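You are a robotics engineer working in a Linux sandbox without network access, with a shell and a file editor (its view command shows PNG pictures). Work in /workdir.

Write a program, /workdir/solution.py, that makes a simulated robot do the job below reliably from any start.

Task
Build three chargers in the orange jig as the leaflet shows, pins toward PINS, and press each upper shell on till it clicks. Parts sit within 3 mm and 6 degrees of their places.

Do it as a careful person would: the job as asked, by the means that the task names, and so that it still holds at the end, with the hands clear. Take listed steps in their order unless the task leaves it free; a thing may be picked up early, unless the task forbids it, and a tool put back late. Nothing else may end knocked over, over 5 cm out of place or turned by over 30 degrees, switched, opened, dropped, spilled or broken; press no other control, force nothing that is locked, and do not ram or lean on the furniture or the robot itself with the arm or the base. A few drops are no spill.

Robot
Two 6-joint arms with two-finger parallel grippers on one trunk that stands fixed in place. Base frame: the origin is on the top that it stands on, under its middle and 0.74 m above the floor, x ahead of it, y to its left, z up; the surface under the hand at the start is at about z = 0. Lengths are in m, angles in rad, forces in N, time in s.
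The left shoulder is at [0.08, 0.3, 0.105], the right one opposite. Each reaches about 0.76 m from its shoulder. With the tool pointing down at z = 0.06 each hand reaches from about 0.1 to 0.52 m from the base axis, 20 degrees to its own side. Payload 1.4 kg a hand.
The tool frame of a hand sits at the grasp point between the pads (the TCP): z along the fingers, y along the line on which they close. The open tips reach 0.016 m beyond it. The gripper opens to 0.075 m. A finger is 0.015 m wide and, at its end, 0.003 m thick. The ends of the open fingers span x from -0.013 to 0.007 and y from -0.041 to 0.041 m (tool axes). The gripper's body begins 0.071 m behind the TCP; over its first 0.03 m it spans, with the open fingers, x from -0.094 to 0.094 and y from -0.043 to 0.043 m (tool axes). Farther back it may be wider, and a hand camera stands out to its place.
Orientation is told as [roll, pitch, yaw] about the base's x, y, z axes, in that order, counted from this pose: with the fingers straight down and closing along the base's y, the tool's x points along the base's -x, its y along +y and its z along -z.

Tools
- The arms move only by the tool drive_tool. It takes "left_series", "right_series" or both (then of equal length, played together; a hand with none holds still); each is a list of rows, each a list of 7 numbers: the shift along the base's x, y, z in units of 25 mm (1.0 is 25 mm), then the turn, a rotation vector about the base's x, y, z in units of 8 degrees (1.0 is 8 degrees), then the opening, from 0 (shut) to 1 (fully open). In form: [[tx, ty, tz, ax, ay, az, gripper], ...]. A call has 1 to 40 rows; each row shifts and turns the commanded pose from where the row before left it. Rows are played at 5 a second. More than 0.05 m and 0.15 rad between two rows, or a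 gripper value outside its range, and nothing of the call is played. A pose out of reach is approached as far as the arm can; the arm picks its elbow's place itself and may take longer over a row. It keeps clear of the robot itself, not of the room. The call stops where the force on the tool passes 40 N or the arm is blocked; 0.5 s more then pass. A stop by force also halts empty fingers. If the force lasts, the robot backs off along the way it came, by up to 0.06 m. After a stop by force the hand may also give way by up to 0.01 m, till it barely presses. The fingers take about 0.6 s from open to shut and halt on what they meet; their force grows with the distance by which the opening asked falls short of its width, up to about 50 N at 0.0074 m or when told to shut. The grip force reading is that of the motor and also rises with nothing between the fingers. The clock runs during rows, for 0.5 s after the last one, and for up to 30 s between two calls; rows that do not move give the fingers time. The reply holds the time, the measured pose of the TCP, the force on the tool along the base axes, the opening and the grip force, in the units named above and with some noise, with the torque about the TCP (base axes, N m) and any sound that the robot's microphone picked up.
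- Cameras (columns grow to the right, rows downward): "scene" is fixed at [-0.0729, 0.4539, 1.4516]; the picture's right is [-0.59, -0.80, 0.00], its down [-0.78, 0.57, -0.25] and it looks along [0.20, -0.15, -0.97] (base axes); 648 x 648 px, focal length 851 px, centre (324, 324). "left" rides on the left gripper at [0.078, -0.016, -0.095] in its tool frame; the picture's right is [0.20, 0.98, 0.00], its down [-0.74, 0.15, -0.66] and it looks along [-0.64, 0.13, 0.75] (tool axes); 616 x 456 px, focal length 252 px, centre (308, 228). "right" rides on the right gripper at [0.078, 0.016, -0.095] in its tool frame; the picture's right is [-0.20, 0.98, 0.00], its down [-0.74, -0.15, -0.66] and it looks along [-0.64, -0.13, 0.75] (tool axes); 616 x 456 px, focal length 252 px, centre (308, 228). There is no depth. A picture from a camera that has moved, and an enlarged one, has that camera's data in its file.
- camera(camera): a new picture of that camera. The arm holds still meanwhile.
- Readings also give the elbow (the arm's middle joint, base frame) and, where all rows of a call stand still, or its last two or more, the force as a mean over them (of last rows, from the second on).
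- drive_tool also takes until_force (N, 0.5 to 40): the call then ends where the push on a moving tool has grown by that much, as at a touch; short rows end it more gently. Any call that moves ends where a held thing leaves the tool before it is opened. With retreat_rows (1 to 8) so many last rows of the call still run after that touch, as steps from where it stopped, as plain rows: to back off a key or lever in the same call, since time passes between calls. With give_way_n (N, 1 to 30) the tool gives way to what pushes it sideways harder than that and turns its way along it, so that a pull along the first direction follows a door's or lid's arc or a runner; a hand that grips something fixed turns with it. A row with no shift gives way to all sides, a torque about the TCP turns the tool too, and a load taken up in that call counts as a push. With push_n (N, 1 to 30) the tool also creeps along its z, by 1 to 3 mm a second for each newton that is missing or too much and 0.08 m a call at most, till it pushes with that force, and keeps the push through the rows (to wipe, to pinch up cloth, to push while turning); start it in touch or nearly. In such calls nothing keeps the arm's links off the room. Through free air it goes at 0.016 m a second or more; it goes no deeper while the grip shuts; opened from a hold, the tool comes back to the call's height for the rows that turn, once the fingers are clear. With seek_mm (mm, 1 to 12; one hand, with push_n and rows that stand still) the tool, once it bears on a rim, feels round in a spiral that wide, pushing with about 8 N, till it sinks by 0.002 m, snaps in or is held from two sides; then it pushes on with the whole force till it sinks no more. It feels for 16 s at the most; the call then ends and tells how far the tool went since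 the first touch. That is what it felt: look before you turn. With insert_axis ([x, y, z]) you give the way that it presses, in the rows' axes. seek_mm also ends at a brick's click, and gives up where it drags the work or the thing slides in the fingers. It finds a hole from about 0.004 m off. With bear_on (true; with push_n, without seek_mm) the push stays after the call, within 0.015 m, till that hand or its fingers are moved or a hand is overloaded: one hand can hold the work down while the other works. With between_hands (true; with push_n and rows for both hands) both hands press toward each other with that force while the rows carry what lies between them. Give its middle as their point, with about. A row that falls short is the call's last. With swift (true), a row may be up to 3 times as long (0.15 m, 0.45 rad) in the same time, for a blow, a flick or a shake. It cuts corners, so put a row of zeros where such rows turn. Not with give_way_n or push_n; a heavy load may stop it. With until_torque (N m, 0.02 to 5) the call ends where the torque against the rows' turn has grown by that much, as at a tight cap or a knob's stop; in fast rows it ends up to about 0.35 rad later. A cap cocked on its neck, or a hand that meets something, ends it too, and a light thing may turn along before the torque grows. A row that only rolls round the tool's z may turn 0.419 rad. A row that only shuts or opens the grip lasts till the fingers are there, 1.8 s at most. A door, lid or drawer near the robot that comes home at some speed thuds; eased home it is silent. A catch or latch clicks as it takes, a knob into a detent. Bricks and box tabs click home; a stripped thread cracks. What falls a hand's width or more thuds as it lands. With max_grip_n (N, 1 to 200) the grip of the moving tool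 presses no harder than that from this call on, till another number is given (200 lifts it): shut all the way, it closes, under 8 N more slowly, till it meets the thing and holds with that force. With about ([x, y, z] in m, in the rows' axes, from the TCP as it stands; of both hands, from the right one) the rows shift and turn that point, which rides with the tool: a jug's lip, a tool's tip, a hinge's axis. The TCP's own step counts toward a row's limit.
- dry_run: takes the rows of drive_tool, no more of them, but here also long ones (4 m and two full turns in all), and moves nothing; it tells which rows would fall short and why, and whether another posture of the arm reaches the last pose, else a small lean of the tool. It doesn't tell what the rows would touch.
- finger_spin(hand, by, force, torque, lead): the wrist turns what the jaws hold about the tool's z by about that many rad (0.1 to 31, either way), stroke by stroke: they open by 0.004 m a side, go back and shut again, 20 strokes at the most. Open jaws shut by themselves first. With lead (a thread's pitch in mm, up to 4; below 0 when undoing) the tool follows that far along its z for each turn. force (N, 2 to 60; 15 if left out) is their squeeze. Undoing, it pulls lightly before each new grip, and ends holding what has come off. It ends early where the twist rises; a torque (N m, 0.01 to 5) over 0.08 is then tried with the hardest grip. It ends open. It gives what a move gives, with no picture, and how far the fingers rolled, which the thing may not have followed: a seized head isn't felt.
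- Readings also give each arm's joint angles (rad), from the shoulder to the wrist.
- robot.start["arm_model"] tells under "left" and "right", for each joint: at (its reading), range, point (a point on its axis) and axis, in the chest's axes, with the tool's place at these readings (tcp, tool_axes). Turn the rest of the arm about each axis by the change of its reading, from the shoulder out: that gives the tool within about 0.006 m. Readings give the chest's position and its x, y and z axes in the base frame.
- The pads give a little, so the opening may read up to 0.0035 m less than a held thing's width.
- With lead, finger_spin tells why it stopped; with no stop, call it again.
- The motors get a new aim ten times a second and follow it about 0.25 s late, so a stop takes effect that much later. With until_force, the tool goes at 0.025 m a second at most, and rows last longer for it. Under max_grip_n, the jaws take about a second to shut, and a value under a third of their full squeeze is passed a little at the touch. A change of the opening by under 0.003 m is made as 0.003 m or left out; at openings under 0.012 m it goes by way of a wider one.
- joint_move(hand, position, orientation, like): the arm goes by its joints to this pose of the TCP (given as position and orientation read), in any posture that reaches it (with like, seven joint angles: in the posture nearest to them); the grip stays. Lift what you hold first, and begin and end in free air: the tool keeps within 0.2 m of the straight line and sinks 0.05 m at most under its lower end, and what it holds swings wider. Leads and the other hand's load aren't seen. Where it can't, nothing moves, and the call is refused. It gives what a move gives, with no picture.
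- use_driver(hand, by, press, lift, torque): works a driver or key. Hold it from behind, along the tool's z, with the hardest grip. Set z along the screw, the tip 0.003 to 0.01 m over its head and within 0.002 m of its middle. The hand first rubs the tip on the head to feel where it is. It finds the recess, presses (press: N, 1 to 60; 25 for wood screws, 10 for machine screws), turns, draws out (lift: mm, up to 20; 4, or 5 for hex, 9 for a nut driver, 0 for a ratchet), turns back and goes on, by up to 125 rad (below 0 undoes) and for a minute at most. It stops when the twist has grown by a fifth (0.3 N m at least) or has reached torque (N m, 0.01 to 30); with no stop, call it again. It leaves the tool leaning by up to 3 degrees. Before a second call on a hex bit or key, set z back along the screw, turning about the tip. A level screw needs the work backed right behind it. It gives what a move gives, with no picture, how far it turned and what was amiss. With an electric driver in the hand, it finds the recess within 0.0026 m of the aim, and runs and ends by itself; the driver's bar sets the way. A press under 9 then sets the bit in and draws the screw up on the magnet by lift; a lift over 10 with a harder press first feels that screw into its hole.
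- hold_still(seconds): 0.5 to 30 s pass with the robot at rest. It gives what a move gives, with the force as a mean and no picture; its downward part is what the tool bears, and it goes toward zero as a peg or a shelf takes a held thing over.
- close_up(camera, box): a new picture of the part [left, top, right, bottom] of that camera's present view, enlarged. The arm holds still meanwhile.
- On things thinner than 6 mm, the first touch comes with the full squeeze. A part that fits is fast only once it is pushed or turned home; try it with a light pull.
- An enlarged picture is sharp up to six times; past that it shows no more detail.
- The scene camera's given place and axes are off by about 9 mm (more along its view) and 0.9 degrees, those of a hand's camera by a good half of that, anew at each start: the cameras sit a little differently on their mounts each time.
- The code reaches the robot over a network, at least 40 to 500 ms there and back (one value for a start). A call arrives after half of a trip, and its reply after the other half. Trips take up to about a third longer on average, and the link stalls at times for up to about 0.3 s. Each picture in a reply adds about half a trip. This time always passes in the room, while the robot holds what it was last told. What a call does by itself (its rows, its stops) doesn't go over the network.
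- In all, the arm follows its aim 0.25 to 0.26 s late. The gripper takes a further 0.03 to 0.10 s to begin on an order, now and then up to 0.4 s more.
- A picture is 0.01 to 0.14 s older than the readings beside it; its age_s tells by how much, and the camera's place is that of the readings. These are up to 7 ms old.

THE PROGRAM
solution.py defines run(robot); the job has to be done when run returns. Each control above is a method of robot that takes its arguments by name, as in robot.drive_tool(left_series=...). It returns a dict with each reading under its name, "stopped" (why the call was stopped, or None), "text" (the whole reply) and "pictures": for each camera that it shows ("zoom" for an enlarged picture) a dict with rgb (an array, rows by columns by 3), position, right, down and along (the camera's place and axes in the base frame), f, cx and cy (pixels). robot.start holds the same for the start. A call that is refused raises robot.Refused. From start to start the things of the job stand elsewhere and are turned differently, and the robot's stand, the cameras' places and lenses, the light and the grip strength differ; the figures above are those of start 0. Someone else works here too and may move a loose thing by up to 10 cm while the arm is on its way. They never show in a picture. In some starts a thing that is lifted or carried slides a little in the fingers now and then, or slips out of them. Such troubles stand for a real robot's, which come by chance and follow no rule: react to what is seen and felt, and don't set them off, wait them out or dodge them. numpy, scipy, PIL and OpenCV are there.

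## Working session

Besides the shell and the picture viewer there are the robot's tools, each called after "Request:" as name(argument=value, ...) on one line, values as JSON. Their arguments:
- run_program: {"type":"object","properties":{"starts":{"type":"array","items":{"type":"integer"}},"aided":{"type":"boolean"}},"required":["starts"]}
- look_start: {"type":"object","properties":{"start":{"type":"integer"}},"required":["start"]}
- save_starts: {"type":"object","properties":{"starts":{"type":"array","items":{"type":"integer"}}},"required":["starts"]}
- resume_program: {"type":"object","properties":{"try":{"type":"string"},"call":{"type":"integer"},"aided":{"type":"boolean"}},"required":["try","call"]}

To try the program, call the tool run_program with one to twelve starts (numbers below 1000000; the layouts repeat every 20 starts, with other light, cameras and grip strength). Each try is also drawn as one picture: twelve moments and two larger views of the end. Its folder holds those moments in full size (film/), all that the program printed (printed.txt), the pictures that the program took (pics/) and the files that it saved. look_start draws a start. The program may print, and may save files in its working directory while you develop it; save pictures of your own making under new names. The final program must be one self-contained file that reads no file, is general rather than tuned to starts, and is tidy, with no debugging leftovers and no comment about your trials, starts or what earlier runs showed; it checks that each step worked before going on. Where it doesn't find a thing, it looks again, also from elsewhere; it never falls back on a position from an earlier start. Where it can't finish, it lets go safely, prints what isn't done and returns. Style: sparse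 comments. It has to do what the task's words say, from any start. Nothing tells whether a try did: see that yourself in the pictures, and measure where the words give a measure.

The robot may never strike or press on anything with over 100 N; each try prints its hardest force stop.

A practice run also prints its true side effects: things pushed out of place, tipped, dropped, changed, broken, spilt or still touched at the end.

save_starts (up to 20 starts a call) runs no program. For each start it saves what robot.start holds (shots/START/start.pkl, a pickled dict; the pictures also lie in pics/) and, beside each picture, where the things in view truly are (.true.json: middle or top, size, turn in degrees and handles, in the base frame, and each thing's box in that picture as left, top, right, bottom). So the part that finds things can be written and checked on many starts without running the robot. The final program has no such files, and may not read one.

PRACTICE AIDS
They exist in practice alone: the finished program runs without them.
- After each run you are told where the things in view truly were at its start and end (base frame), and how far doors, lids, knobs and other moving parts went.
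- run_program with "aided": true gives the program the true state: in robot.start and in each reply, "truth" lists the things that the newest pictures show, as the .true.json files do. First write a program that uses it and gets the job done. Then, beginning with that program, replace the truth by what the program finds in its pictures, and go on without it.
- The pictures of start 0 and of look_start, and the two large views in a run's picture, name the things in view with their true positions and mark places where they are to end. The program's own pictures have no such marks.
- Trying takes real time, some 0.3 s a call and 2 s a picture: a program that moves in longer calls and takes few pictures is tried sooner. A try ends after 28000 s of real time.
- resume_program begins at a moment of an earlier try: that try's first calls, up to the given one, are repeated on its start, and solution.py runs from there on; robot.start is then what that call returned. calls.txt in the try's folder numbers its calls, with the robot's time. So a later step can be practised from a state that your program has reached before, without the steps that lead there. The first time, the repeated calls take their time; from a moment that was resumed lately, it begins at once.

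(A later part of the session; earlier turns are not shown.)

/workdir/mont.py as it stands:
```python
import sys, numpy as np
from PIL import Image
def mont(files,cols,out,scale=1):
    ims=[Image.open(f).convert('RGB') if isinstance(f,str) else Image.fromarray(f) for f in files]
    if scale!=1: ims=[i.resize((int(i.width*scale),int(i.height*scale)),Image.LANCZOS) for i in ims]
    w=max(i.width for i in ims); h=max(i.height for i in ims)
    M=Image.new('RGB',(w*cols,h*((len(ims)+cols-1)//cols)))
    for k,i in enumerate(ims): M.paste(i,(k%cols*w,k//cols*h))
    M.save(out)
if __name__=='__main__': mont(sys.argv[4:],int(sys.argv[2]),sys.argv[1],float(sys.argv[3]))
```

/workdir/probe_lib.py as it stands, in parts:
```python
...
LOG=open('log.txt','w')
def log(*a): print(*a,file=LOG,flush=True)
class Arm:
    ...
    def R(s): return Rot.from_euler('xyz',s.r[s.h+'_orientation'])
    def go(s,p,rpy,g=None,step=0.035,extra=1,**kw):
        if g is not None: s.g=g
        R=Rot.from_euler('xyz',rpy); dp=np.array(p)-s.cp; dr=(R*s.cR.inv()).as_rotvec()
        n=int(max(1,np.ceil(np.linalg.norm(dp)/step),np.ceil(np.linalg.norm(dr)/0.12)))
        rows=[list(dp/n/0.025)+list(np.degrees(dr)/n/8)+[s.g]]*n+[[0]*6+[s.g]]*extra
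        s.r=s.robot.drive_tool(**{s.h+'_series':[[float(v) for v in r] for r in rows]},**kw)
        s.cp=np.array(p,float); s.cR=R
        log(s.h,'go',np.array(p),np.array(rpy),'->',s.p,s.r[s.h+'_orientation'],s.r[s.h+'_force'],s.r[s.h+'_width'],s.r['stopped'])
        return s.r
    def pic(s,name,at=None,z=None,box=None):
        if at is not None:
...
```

View /workdir/tmp/a.png

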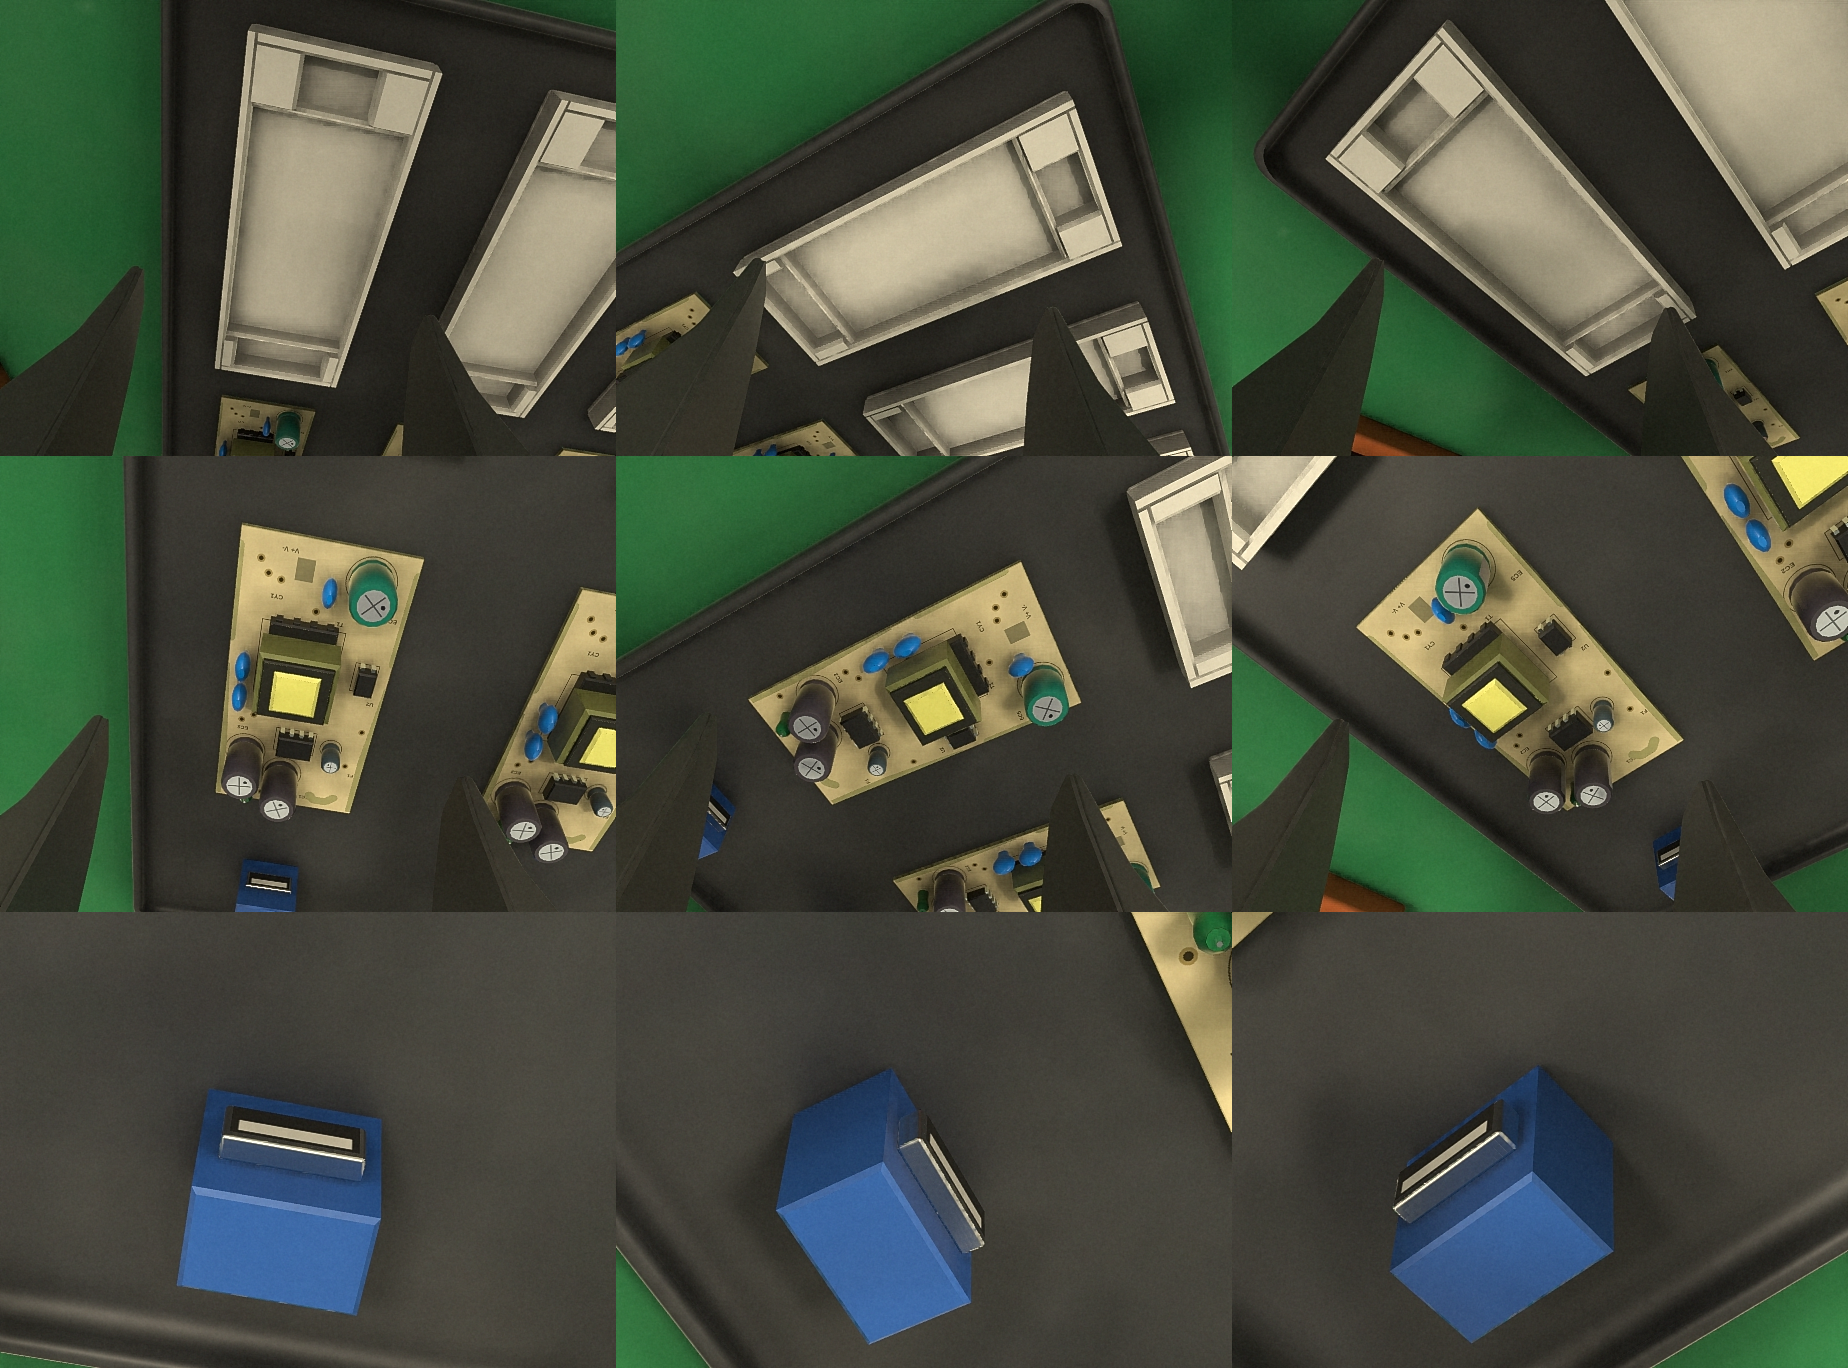

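View /workdir/tmp/b.png

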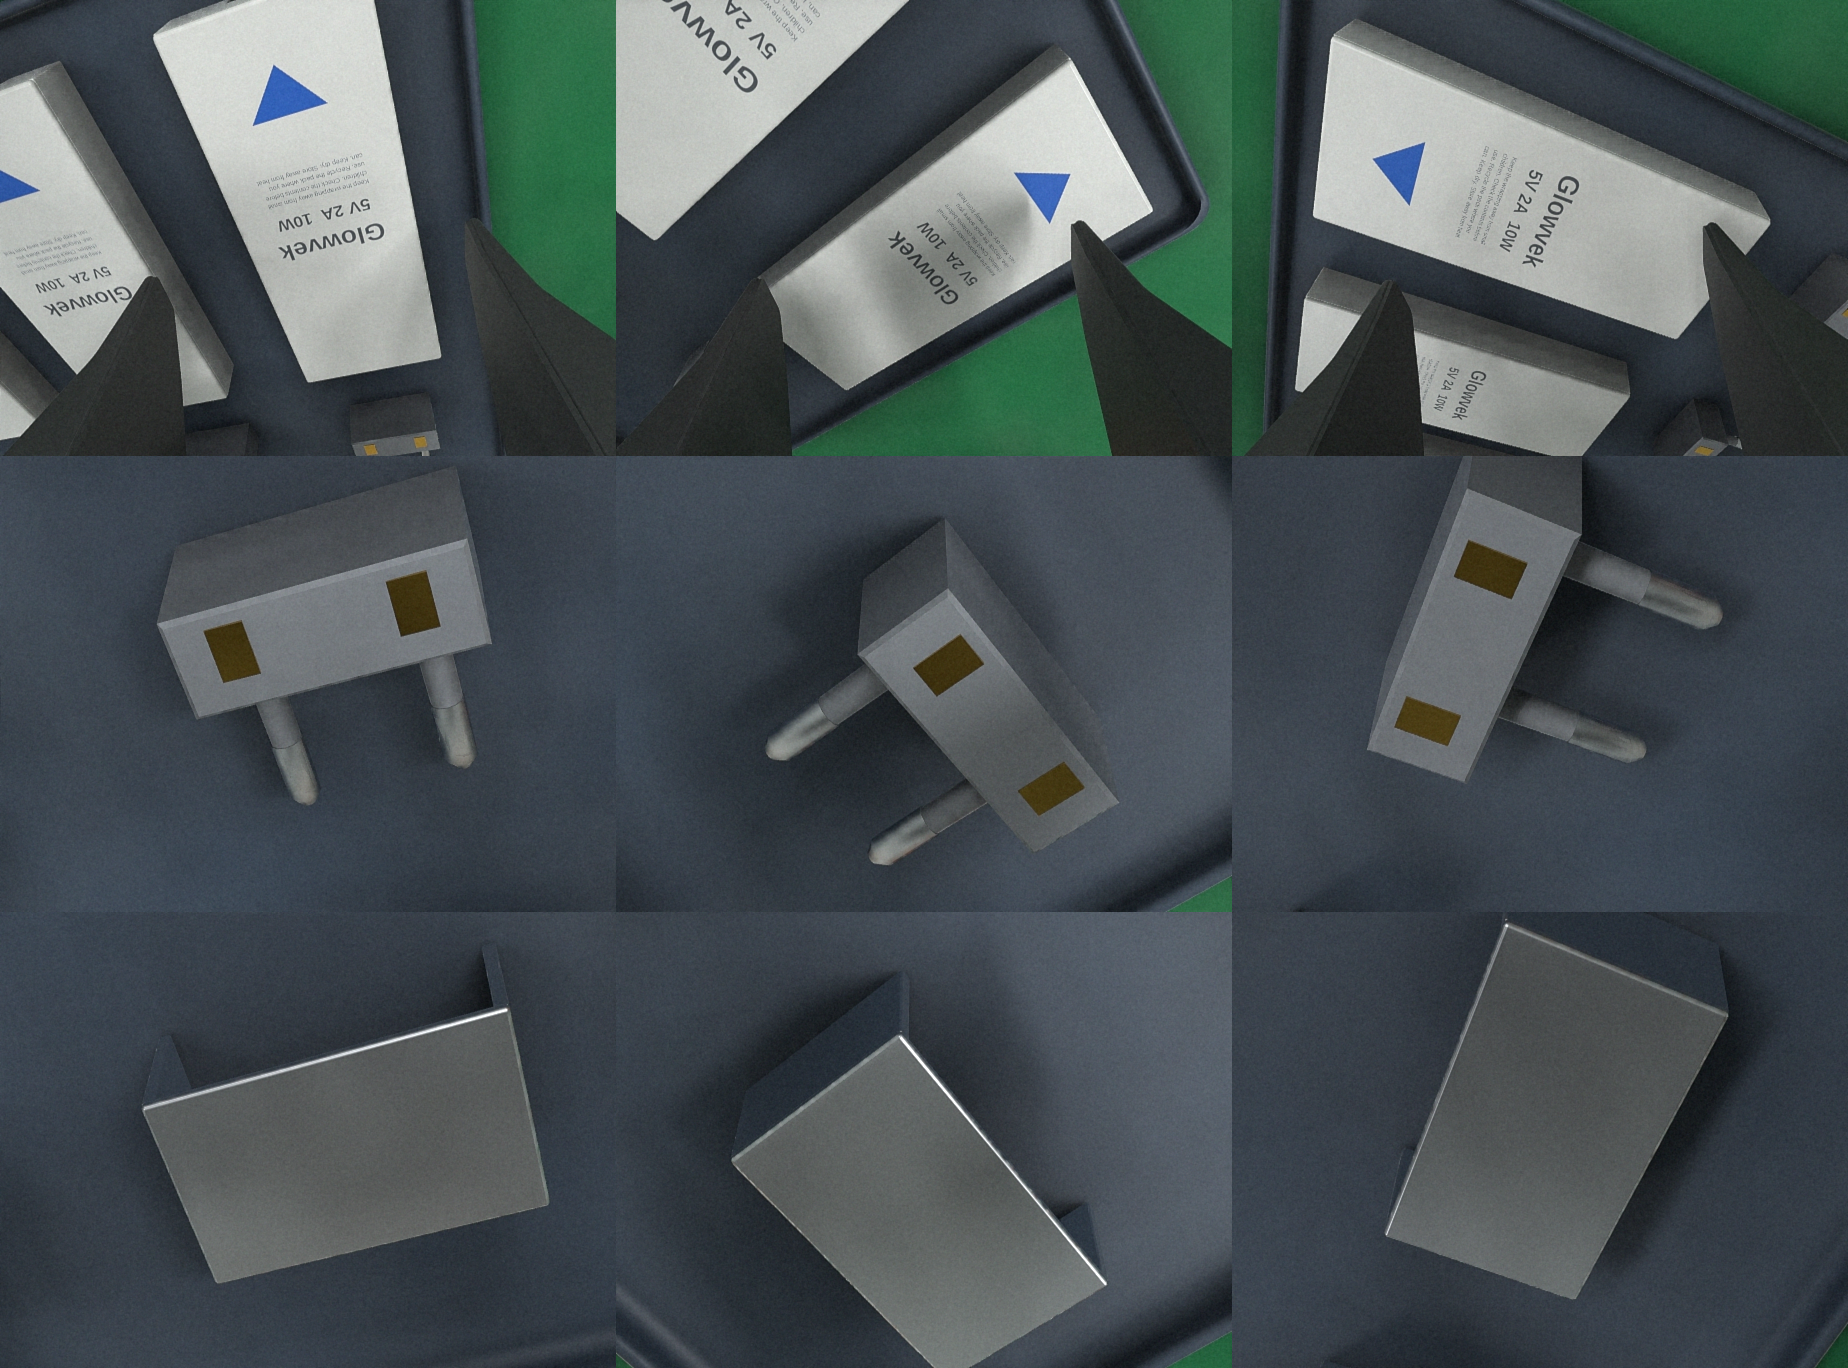

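View /workdir/tmp/c.png

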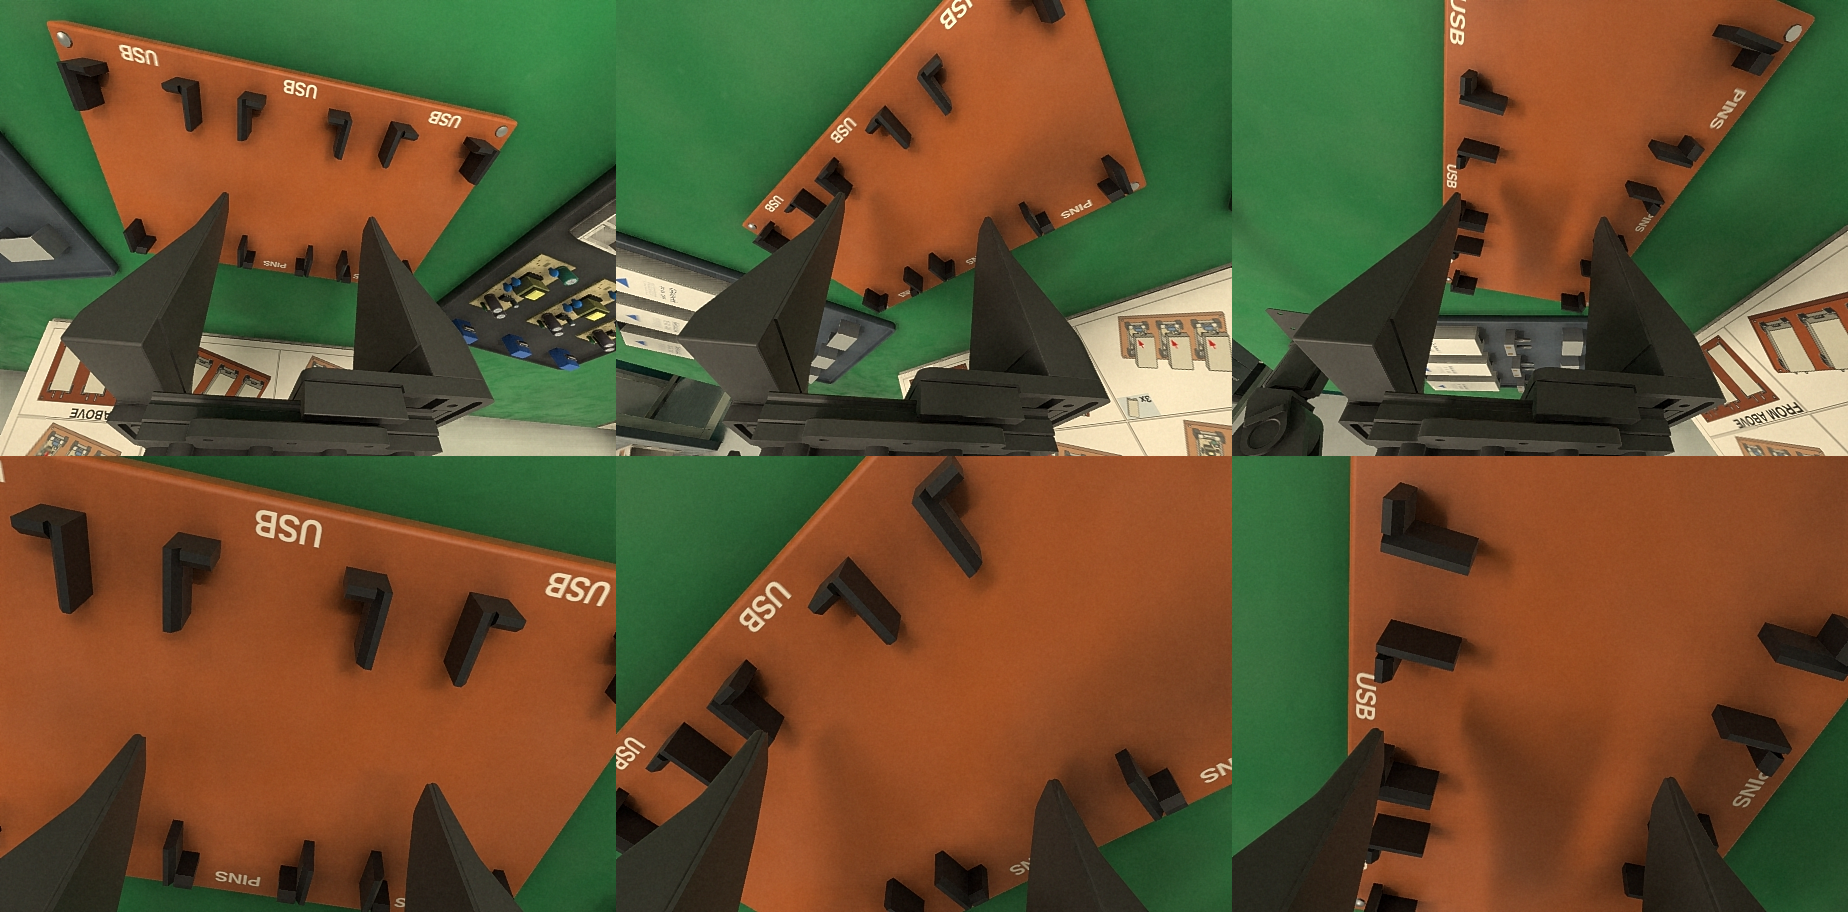

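```bash
cd /workdir; ls runs/005_start9/film; python3 -c "
from PIL import Image
i=Image.open('runs/005_start9/film.png'); print(i.size)
i.crop((0,i.height-700,i.width,i.height)).save('tmp/a.png')"
cat > kin.py <<'EOF'
import numpy as np, pickle
from scipy.spatial.transform import Rotation as Rot
np.set_printoptions(precision=4,suppress=True,linewidth=170)
d=pickle.load(open('shots/9/start.pkl','rb'))
for h in ['left','right']:
    m=d['arm_model'][h]
    P=np.array(m['point']);A=np.array(m['axis']);q=np.array(m['at'])
    # zero pose
    T=np.eye(4); 
    def H(p,a,t):
        M=np.eye(4); R=Rot.from_rotvec(a*t).as_matrix(); M[:3,:3]=R; M[:3,3]=p-R@p; return M
    ref=np.array([0,0,0,np.pi/2,np.pi/2,np.pi/2,0])
    for j in range(7):
        print(j,T[:3,:3]@P[j]+T[:3,3],T[:3,:3]@A[j])
        T=T@H(P[j],A[j],ref[j]-q[j])
    print(T[:3,:3]@m['tcp']+T[:3,3]); print(T[:3,:3]@np.array(m['tool_axes']).T)
EOF
python3 kin.py
```

```text
00_0s.png
01_12s.png
02_18s.png
03_32s.png
04_48s.png
05_55s.png
06_67s.png
07_73s.png
08_84s.png
09_98s.png
10_105s.png
11_111s.png
(1280, 1000)
0 [ 0.06    0.3    -0.0409] [ 0.  0. -1.]
1 [0.08   0.2999 0.    ] [0. 1. 0.]
2 [0.08   0.2999 0.    ] [0. 0. 0.]
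3 [0.08   0.2999 0.264 ] [0. 1. 0.]
4 [0.325 0.3   0.324] [0. 1. 0.]
5 [0.3645 0.3    0.25  ] [ 1.     -0.     -0.0001]
6 [0.325  0.3    0.2147] [ 0.0002 -0.      1.    ]
[0.281  0.3    0.0837]
[[-1.     -0.     -0.0002]
 [-0.      1.      0.    ]
 [ 0.0002 -0.     -1.    ]]
0 [ 0.06   -0.3    -0.0409] [0. 0. 1.]
1 [ 0.08 -0.3   0.  ] [0.0001 1.     0.    ]
2 [ 0.08 -0.3   0.  ] [0. 0. 0.]
3 [ 0.0799 -0.2999  0.264 ] [ 0.0001  1.     -0.    ]
4 [ 0.325  -0.3     0.3241] [ 0.0001  1.     -0.    ]
5 [ 0.3644 -0.3     0.2501] [-1.      0.0001  0.    ]
6 [ 0.325  -0.3     0.2147] [ 0.      0.0001 -1.    ]
[ 0.281  -0.3     0.0837]
[[-1.     -0.0001  0.    ]
 [-0.      1.      0.0001]
 [-0.      0.     -1.    ]]
```

View /workdir/tmp/a.png

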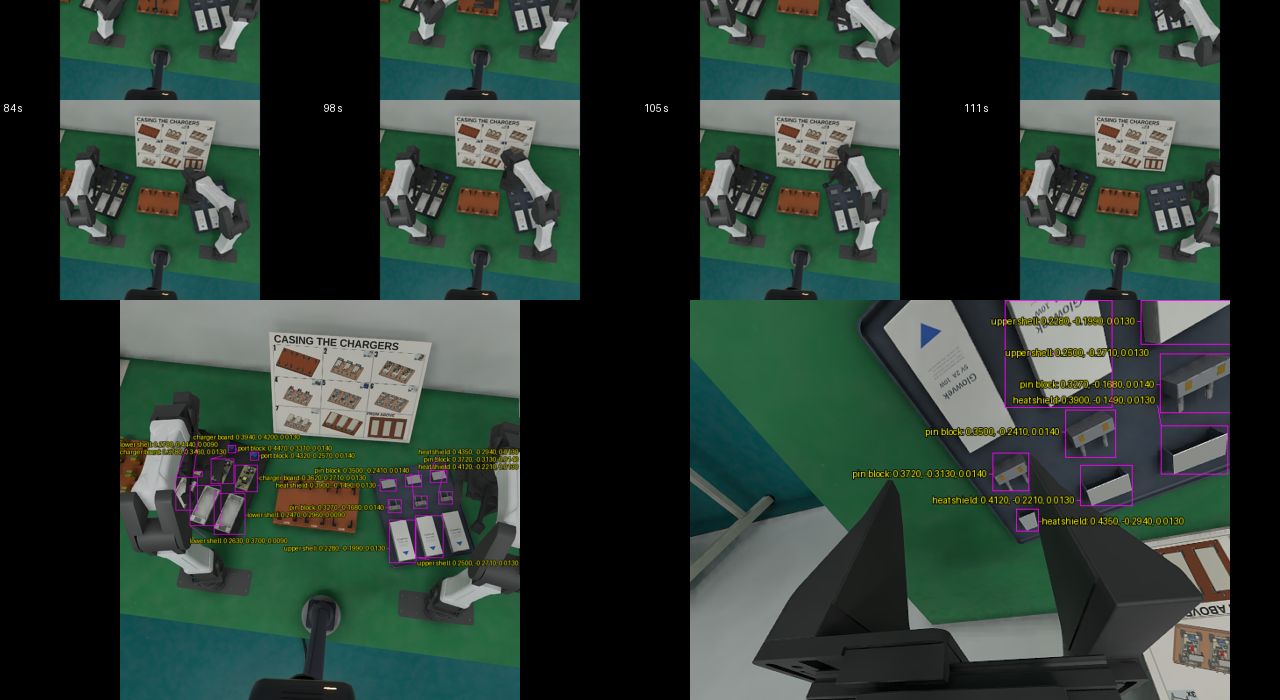

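```bash
cd /workdir; cat probe_lib.py > solution.py; cat >> solution.py <<'EOF'
def run(robot):
    L=Arm(robot,'left'); R=Arm(robot,'right')
    T=robot.start['truth']
    def th(n,i): return [t for t in T if t['name']==n][i]
    t=th('lower shell',0); c=np.array(t['centre']); yaw=np.radians(t['yaw']+90); ex=np.array([np.cos(yaw),np.sin(yaw),0])
    for nm,off in [('usb',-0.046),('pin',0.047)]:
        p=c+ex*off
        for k,(dy,back) in enumerate([(0,0),(0,-0.05),(1.57,0),(-1.57,0)]):
            e=np.array([np.cos(yaw+dy),np.sin(yaw+dy),0]); q=p-e*back
            L.go([q[0],q[1],0.05],[0,0,yaw+dy])
            L.pic(f'lo{nm}_{k}_full'); L.pic(f'lo{nm}_{k}_z',p,3.2)
    t=th('charger board',0); c=np.array(t['centre'])
    for k,(dy,back) in enumerate([(0,-0.05),(1.57,0),(-1.57,0)]):
        e=np.array([np.cos(yaw+dy),np.sin(yaw+dy),0]); q=c-e*back
        L.go([q[0],q[1],0.055],[0,0,yaw+dy]); L.pic(f'bo_{k}_full'); L.pic(f'bo_{k}_z',c,2.2)
    L.go([.3,.2,.12],[0,0,0])
    for k,(p,y) in enumerate([([.29,.06,.14],0),([.34,.06,.1],0),([.29,.1,.14],-1.3),([.26,.13,.05],0),([.36,.13,.05],0),([.3,.13,.05],-1.57)]):
        L.go(p,[0,0,y]); L.pic(f'jg_{k}_full')
        if k>2: L.pic(f'jg_{k}_a',box=[154,0,462,228])
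    # leaflet
    L.go([.33,.06,.13],[0,-0.5,0]); L.pic('leaf_full')
    L.go([.3,.1,.10],[0,0,0])
    R.go([.3,-.15,.10],[0.45,0,1.57])
    for k,(y,g) in enumerate([(0,1),(0,0.3),(-0.8,0.3),(-1.57,0.3),(-1.57,1),(-1.57,0),(0.8,0.3),(1.3,0.3)]):
        L.go([.3,.1,.10],[0,0,y],g=g,extra=4); R.r=L.r
        R.pic(f'fing_{k}_z',[.3,.1,.115],3.5); L.pic(f'own_{k}_full')
    L.go([.3,.4,.12],[0,0,0],g=1); R.go([.3,-.35,.12],[0,0,0])
    for y in range(3):
        for x in range(3):
            cx=288+x*77-y*2+3; cy=100+y*47+x*6+2
            r=robot.close_up(camera='scene',box=[cx-40,cy-40,cx+40,cy+40]); p=r['pictures']['zoom']
            pickle.dump(p,open(f'panel{y*3+x+1}.pkl','wb')); Image.fromarray(p['rgb']).save(f'panel{y*3+x+1}.png')
    pickle.dump(robot.camera(camera='scene')['pictures']['scene'],open('scene.pkl','wb'))
EOF
```

```text
(no output)
```

Request:
run_program(starts=[9], aided=true)

```text
start 9: the program ran to its end; ended at 110 s after 89 calls; force stops 0; side effects: none; picture: runs/006_start9/film.png
truly, at the start (base frame, m): lower shell middle [0.247, 0.296, 0.009], turned -102.0 degrees; charger board middle [0.362, 0.271, 0.013], turned -102.0 degrees; pin block middle [0.327, -0.168, 0.014], turned -73.0 degrees; port block middle [0.432, 0.257, 0.014], turned -102.0 degrees; heat shield middle [0.39, -0.149, 0.013], turned -73.0 degrees; lower shell middle [0.263, 0.37, 0.009], turned -102.0 degrees; charger board middle [0.378, 0.346, 0.013], turned -102.0 degrees; pin block middle [0.35, -0.241, 0.014], turned -73.0 degrees; port block middle [0.447, 0.331, 0.014], turned -102.0 degrees; heat shield middle [0.412, -0.221, 0.013], turned -73.0 degrees; lower shell middle [0.278, 0.444, 0.009], turned -102.0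 degrees; charger board middle [0.394, 0.42, 0.013], turned -102.0 degrees; pin block middle [0.372, -0.313, 0.014], turned -73.0 degrees; port block middle [0.463, 0.406, 0.014], turned -102.0 degrees; heat shield middle [0.435, -0.294, 0.013], turned -73.0 degrees; upper shell middle [0.228, -0.199, 0.013], turned -73.0 degrees
truly, at the end (base frame, m): lower shell middle [0.247, 0.296, 0.009], turned -102.0 degrees; charger board middle [0.362, 0.271, 0.013], turned -102.0 degrees; pin block middle [0.327, -0.168, 0.014], turned -73.0 degrees; port block middle [0.432, 0.257, 0.014], turned -102.0 degrees; heat shield middle [0.39, -0.149, 0.013], turned -73.0 degrees; lower shell middle [0.263, 0.37, 0.009], turned -102.0 degrees; charger board middle [0.378, 0.346, 0.013], turned -102.0 degrees; pin block middle [0.35, -0.241, 0.014], turned -73.0 degrees; port block middle [0.447, 0.331, 0.014], turned -102.0 degrees; heat shield middle [0.412, -0.221, 0.013], turned -73.0 degrees; lower shell middle [0.278, 0.444, 0.009], turned -102.0 degrees; charger board middle [0.394, 0.42, 0.013], turned -102.0 degrees; pin block middle [0.372, -0.313, 0.014], turned -73.0 degrees; port block middle [0.463, 0.406, 0.014], turned -102.0 degrees; heat shield middle [0.435, -0.294, 0.013], turned -73.0 degrees; upper shell middle [0.228, -0.199, 0.013], turned -73.0 degrees
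```

```bash
cd /workdir; D=runs/006_start9; python3 mont.py tmp/a.png 3 1 $D/lousb_[012]_z.png $D/lopin_[012]_z.png;  python3 mont.py tmp/b.png 3 1 $D/fing_[012345]_z.png
```

```text
(no output)
```

View /workdir/tmp/a.png

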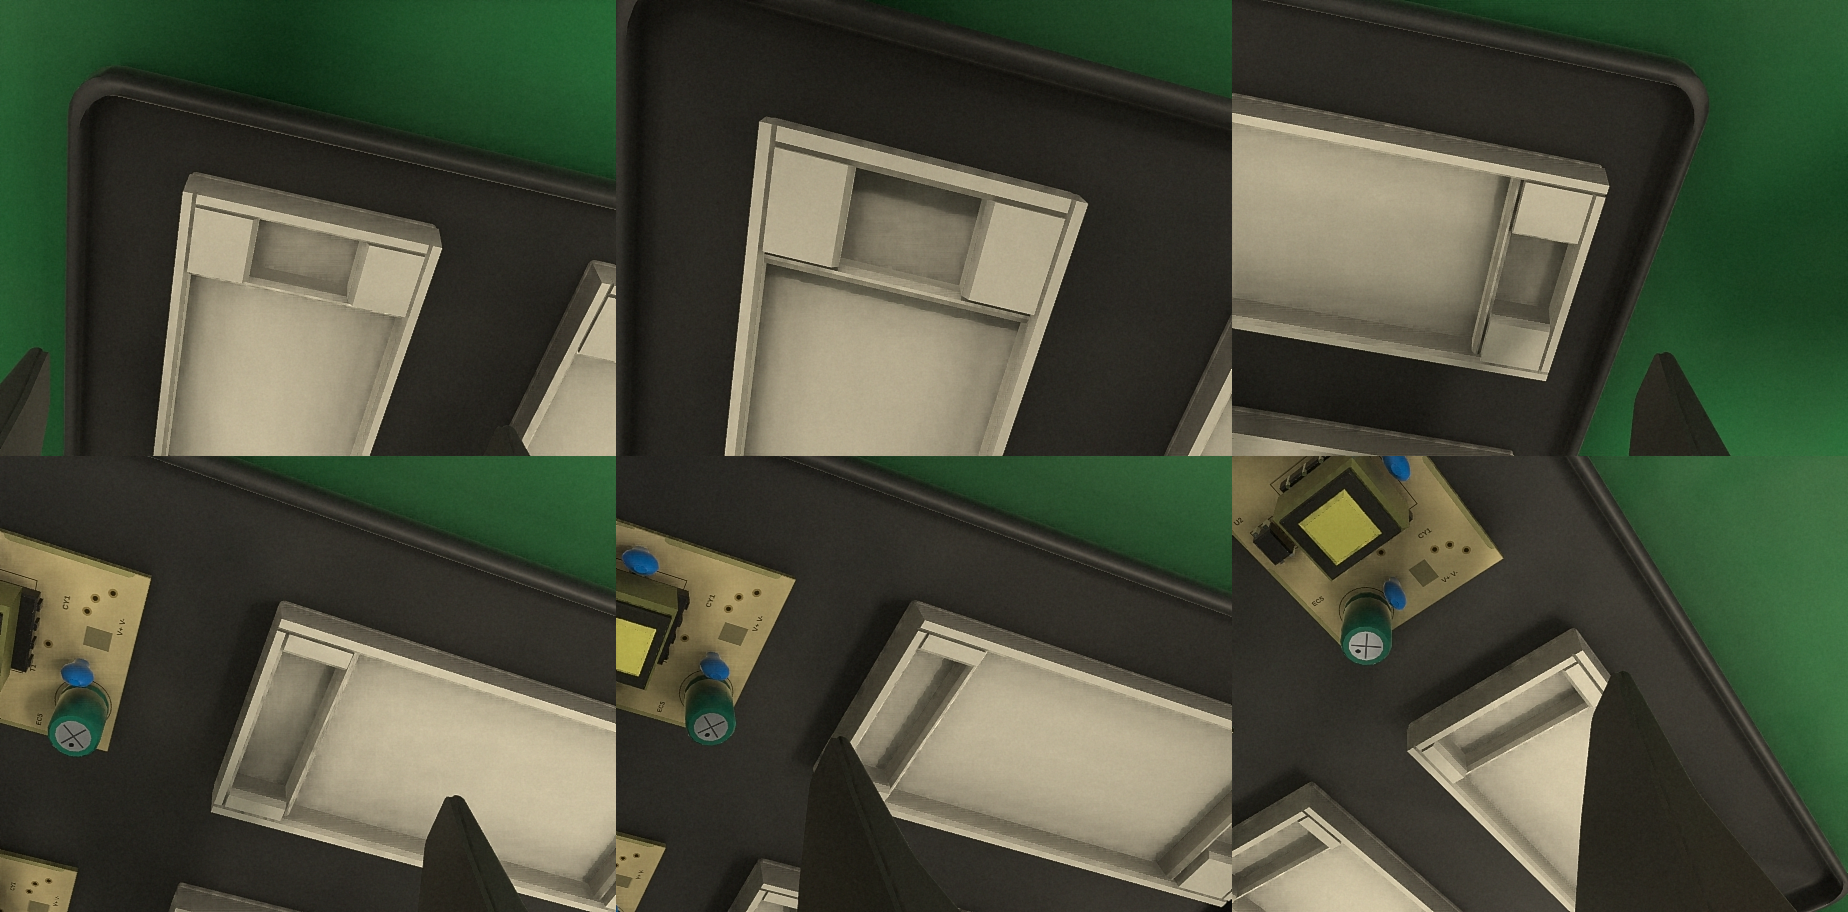

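View /workdir/tmp/b.png

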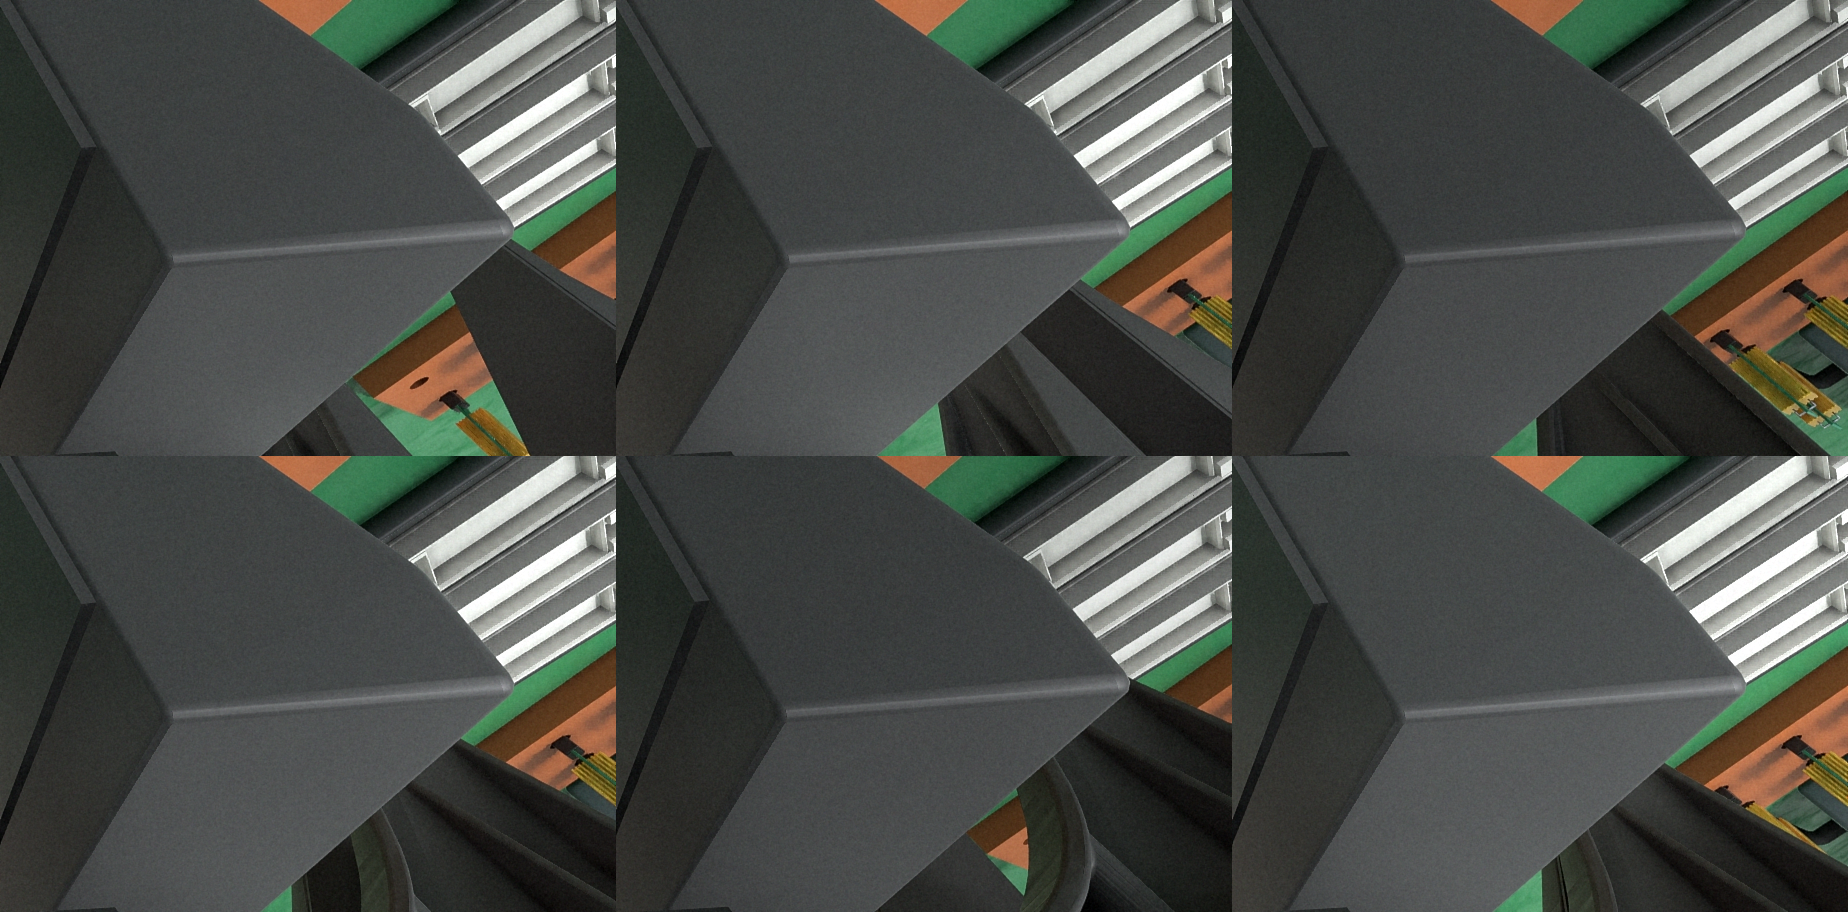

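```bash
cd /workdir; cat runs/006_start9/log.txt | cut -c1-170 | head -22; cat runs/006_start9/calls.txt | head -16
```

```text
left go [0.202  0.3056 0.05  ] [ 0.      0.     -0.2094] -> [0.216  0.3047 0.0552] [-0.005, 0.002, -0.189] [3.7, -0.1, 1.9] 0.0749 None
left go [0.2509 0.2952 0.05  ] [ 0.      0.     -0.2094] -> [0.2619 0.2941 0.0554] [-0.006, 0.002, -0.196] [-3.5, 0.7, -1.5] 0.0749 None
left go [0.202  0.3056 0.05  ] [0.     0.     1.3606] -> [0.2175 0.3043 0.0545] [-0.005, -0.003, 1.366] [2.1, 1.5, 1.0] 0.0749 None
left go [0.202  0.3056 0.05  ] [ 0.      0.     -1.7794] -> [0.212  0.3035 0.0543] [-0.004, 0.01, -0.063] [-1.8, 0.7, -1.5] 0.0749 None
left go [0.293  0.2862 0.05  ] [ 0.      0.     -0.2094] -> [0.3047 0.284  0.0539] [0.001, 0.002, 1.494] [-1.0, -0.4, 0.0] 0.0749 None
left go [0.3419 0.2758 0.05  ] [ 0.      0.     -0.2094] -> [0.355  0.2758 0.0549] [-0.009, 0.002, 1.496] [-3.5, 0.5, -0.5] 0.0749 None
left go [0.293  0.2862 0.05  ] [0.     0.     1.3606] -> [0.3377 0.2786 0.0539] [0.003, 0.0, 2.114] [2.6, 0.6, 0.2] 0.0749 None
left go [0.293  0.2862 0.05  ] [ 0.      0.     -1.7794] -> [0.3357 0.278  0.0533] [-0.005, 0.004, -1.01] [3.4, 0.0, 0.7] 0.0749 None
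left go [0.4109 0.2606 0.055 ] [ 0.      0.     -0.2094] -> [0.4529 0.2527 0.0614] [-0.007, -0.007, 0.538] [-6.4, 0.2, -1.4] 0.0749 None
left go [0.362 0.271 0.055] [0.     0.     1.3606] -> [0.4057 0.2618 0.0575] [0.007, -0.004, 2.051] [6.5, 0.4, 1.0] 0.0749 None
left go [0.362 0.271 0.055] [ 0.      0.     -1.7794] -> [0.4069 0.2635 0.0569] [-0.01, 0.012, -1.068] [3.7, -1.0, 0.8] 0.0749 None
left go [0.3  0.2  0.12] [0 0 0] -> [0.3477 0.1928 0.1217] [0.0, 0.002, 0.702] [1.0, 1.0, -0.2] 0.0749 None
left go [0.29 0.06 0.14] [0 0 0] -> [0.3337 0.0516 0.1464] [-0.009, 0.004, 0.698] [-3.3, 2.9, -2.9] 0.0749 None
left go [0.34 0.06 0.1 ] [0 0 0] -> [0.3818 0.0528 0.1079] [0.002, 0.005, 0.705] [-4.9, 1.5, -0.9] 0.0749 None
left go [0.29 0.1  0.14] [ 0.   0.  -1.3] -> [0.3371 0.0916 0.141 ] [0.0, 0.012, -0.59] [2.3, -1.0, 0.3] 0.0749 None
left go [0.26 0.13 0.05] [0 0 0] -> [0.3059 0.122  0.0526] [0.007, 0.005, 0.696] [2.6, -1.5, 0.8] 0.0749 None
left go [0.36 0.13 0.05] [0 0 0] -> [0.4064 0.122  0.0553] [-0.007, -0.003, 0.705] [-4.4, 1.4, -0.7] 0.0749 None
left go [0.3  0.13 0.05] [ 0.    0.   -1.57] -> [0.3463 0.1222 0.0516] [-0.004, 0.01, -0.864] [3.5, -2.0, 0.0] 0.0749 None
left go [0.33 0.06 0.13] [ 0.  -0.5  0. ] -> [0.3755 0.0523 0.13  ] [-0.33, -0.37, 0.758] [2.2, -1.6, 0.7] 0.0749 None
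left go [0.3 0.1 0.1] [0 0 0] -> [0.3443 0.0928 0.1031] [0.0, 0.002, 0.707] [-1.5, 0.9, -0.8] 0.0749 None
right go [ 0.3  -0.15  0.1 ] [0.45 0.   1.57] -> [ 0.3406 -0.2079  0.1031] [0.279, 0.096, 0.953] [0.5, 1.2, 0.1] 0.0749 None
left go [0.3 0.1 0.1] [0 0 0] -> [0.3444 0.0927 0.1032] [-0.002, 0.002, 0.707] [-3.0, 0.6, -0.6] 0.0749 None
1 1.8 s drive_tool
2 1.9 s camera
3 2.3 s close_up
4 3.7 s drive_tool
5 3.8 s camera
6 4.2 s close_up
7 8.0 s drive_tool
8 8.2 s camera
9 8.5 s close_up
10 12.0 s drive_tool
11 12.1 s camera
12 12.5 s close_up
13 16.4 s drive_tool
14 16.5 s camera
15 16.8 s close_up
16 18.3 s drive_tool
```

```bash
cd /workdir; python3 - <<'EOF'
s=open('probe_lib.py').read()
s=s.replace("""        return s.r
    def pic""","""        ex=[l for l in s.r['text'].split('\\n') if not l.startswith(('left_','right_','chest','time_s')) and 'joints allow' not in l]
        if ex: log('   TEXT',ex)
        if np.linalg.norm(s.p-s.cp)>0.009 or (s.R*s.cR.inv()).magnitude()>0.05: s.cp=s.p; s.cR=s.R; log('   resync')
        return s.r
    def pic""")
s=s.replace("def log(*a): print(*a,file=LOG,flush=True)","T0=time.time()\ndef log(*a): print(f'{time.time()-T0:.1f}',*a,file=LOG,flush=True)")
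s+='''
def scene_zoom(robot,name,c,w,A=None):
    P=robot.start['pictures']['scene']; d=np.array(c)-P['position']; u=P['f']*np.array([d@P['right'],d@P['down']])/(d@P['along'])+324
    u=np.clip(u,w,648-w)
    r=robot.close_up(camera='scene',box=[int(u[0]-w),int(u[1]-w),int(u[0]+w),int(u[1]+w)]); p=dict(r['pictures']['zoom'])
    if A: p['reading']={k:v for k,v in A.r.items() if k not in('pictures','text')}
    pickle.dump(p,open(name+'.pkl','wb')); Image.fromarray(p['rgb']).save(name+'.png')
'''
open('probe_lib.py','w').write(s)
EOF
cat probe_lib.py > solution.py; cat >> solution.py <<'EOF'
def run(robot):
    L=Arm(robot,'left'); R=Arm(robot,'right')
    T=robot.start['truth']
    def th(n,i): return [t for t in T if t['name']==n][i]
    for k,(y,g) in enumerate([(-0.5,1),(-0.5,0.25),(0.3,0.25),(1.05,0.25),(1.05,1),(1.05,0),(-1.3,0.25),(-2.0,0.25)]):
        R.go([.36,-.46,.06],[0,0,y],g=g,extra=4)
        scene_zoom(robot,f'fing_{k}',R.p+[0,0,0.025],54,R); R.pic(f'own_{k}_full')
    R.go([.36,-.46,.12],[0,0,-0.5],g=1)
    t=th('lower shell',0); c=np.array(t['centre']); yaw=np.radians(t['yaw']+90); ex=np.array([np.cos(yaw),np.sin(yaw),0])
    for nm,off in [('pin',0.047)]:
        p=c+ex*off
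        for k,(dy,back) in enumerate([(0,0),(0,-0.07),(1.2,-0.03)]):
            e=np.array([np.cos(yaw+dy),np.sin(yaw+dy),0]); q=p-e*back
            L.go([q[0],q[1],0.05],[0,0,yaw+dy])
            L.pic(f'lo{nm}_{k}_full'); L.pic(f'lo{nm}_{k}_z',p,3.2)
    t=th('charger board',0); c=np.array(t['centre'])
    for k,(dy,back) in enumerate([(1.5,0),(0,-0.05),(-1.5,0)]):
        e=np.array([np.cos(yaw+dy),np.sin(yaw+dy),0]); q=c-e*back
        L.go([q[0],q[1],0.055],[0,0,yaw+dy]); L.pic(f'bo_{k}_full'); L.pic(f'bo_{k}_z',c,2.2)
    L.go([.3,.2,.12],[0,0,0])
    for k,(p,y) in enumerate([([.29,.06,.14],0),([.35,.06,.1],0),([.29,.04,.14],-1.3),([.26,.11,.05],0),([.36,.11,.05],0),([.3,.11,.05],-1.57),([.3,.15,.05],0.8)]):
        L.go(p,[0,0,y]); L.pic(f'jg_{k}_full')
        L.pic(f'jg_{k}_a',box=[154,10,462,238])
    L.go([.3,.3,.12],[0,0,0])
    scene_zoom(robot,'side_jig',[.29,.06,.01],80)
    scene_zoom(robot,'side_up',th('upper shell',0)['centre'],54)
EOF
```

```text
(no output)
```

Request:
run_program(starts=[10], aided=true)

```text
start 10: the program ran to its end; ended at 87 s after 68 calls; force stops 0; side effects: none; picture: runs/007_start10/film.png
truly, at the start (base frame, m): lower shell middle [0.225, 0.288, 0.009], turned -95.0 degrees; charger board middle [0.343, 0.278, 0.013], turned -95.0 degrees; pin block middle [0.395, -0.196, 0.014], turned -107.0 degrees; port block middle [0.413, 0.272, 0.014], turned -95.0 degrees; heat shield middle [0.458, -0.215, 0.013], turned -107.0 degrees; lower shell middle [0.232, 0.363, 0.009], turned -95.0 degrees; charger board middle [0.349, 0.354, 0.013], turned -95.0 degrees; pin block middle [0.374, -0.269, 0.014], turned -107.0 degrees; port block middle [0.42, 0.348, 0.014], turned -95.0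 degrees; heat shield middle [0.436, -0.287, 0.013], turned -107.0 degrees; lower shell middle [0.238, 0.439, 0.009], turned -95.0 degrees; charger board middle [0.356, 0.429, 0.013], turned -95.0 degrees; pin block middle [0.352, -0.342, 0.014], turned -107.0 degrees; port block middle [0.426, 0.424, 0.014], turned -95.0 degrees; heat shield middle [0.415, -0.36, 0.013], turned -107.0 degrees; upper shell middle [0.295, -0.166, 0.013], turned -107.0 degrees
truly, at the end (base frame, m): lower shell middle [0.225, 0.288, 0.009], turned -95.0 degrees; charger board middle [0.343, 0.278, 0.013], turned -95.0 degrees; pin block middle [0.395, -0.196, 0.014], turned -107.0 degrees; port block middle [0.413, 0.272, 0.014], turned -95.0 degrees; heat shield middle [0.458, -0.215, 0.013], turned -107.0 degrees; lower shell middle [0.232, 0.363, 0.009], turned -95.0 degrees; charger board middle [0.349, 0.354, 0.013], turned -95.0 degrees; pin block middle [0.374, -0.269, 0.014], turned -107.0 degrees; port block middle [0.42, 0.348, 0.014], turned -95.0 degrees; heat shield middle [0.436, -0.287, 0.013], turned -107.0 degrees; lower shell middle [0.238, 0.439, 0.009], turned -95.0 degrees; pin block middle [0.352, -0.342, 0.014], turned -107.0 degrees; port block middle [0.426, 0.424, 0.014], turned -95.0 degrees; heat shield middle [0.415, -0.36, 0.013], turned -107.0 degrees; upper shell middle [0.295, -0.166, 0.013], turned -107.0 degrees; upper shell middle [0.273, -0.239, 0.013], turned -107.0 degrees
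```

```bash
cd /workdir; D=runs/007_start10; python3 mont.py tmp/b.png 3 1 $D/fing_[013457].png; grep -B1 -A1 TEXT $D/log.txt | cut -c1-300; tail -1 $D/log.txt
```

```text
133.3 left go [0.3  0.3  0.12] [0 0 0] -> [0.2989 0.2987 0.1159] [0.002, 0.009, 0.002] [-1.7, -0.3, -2.1] 0.075 None
```

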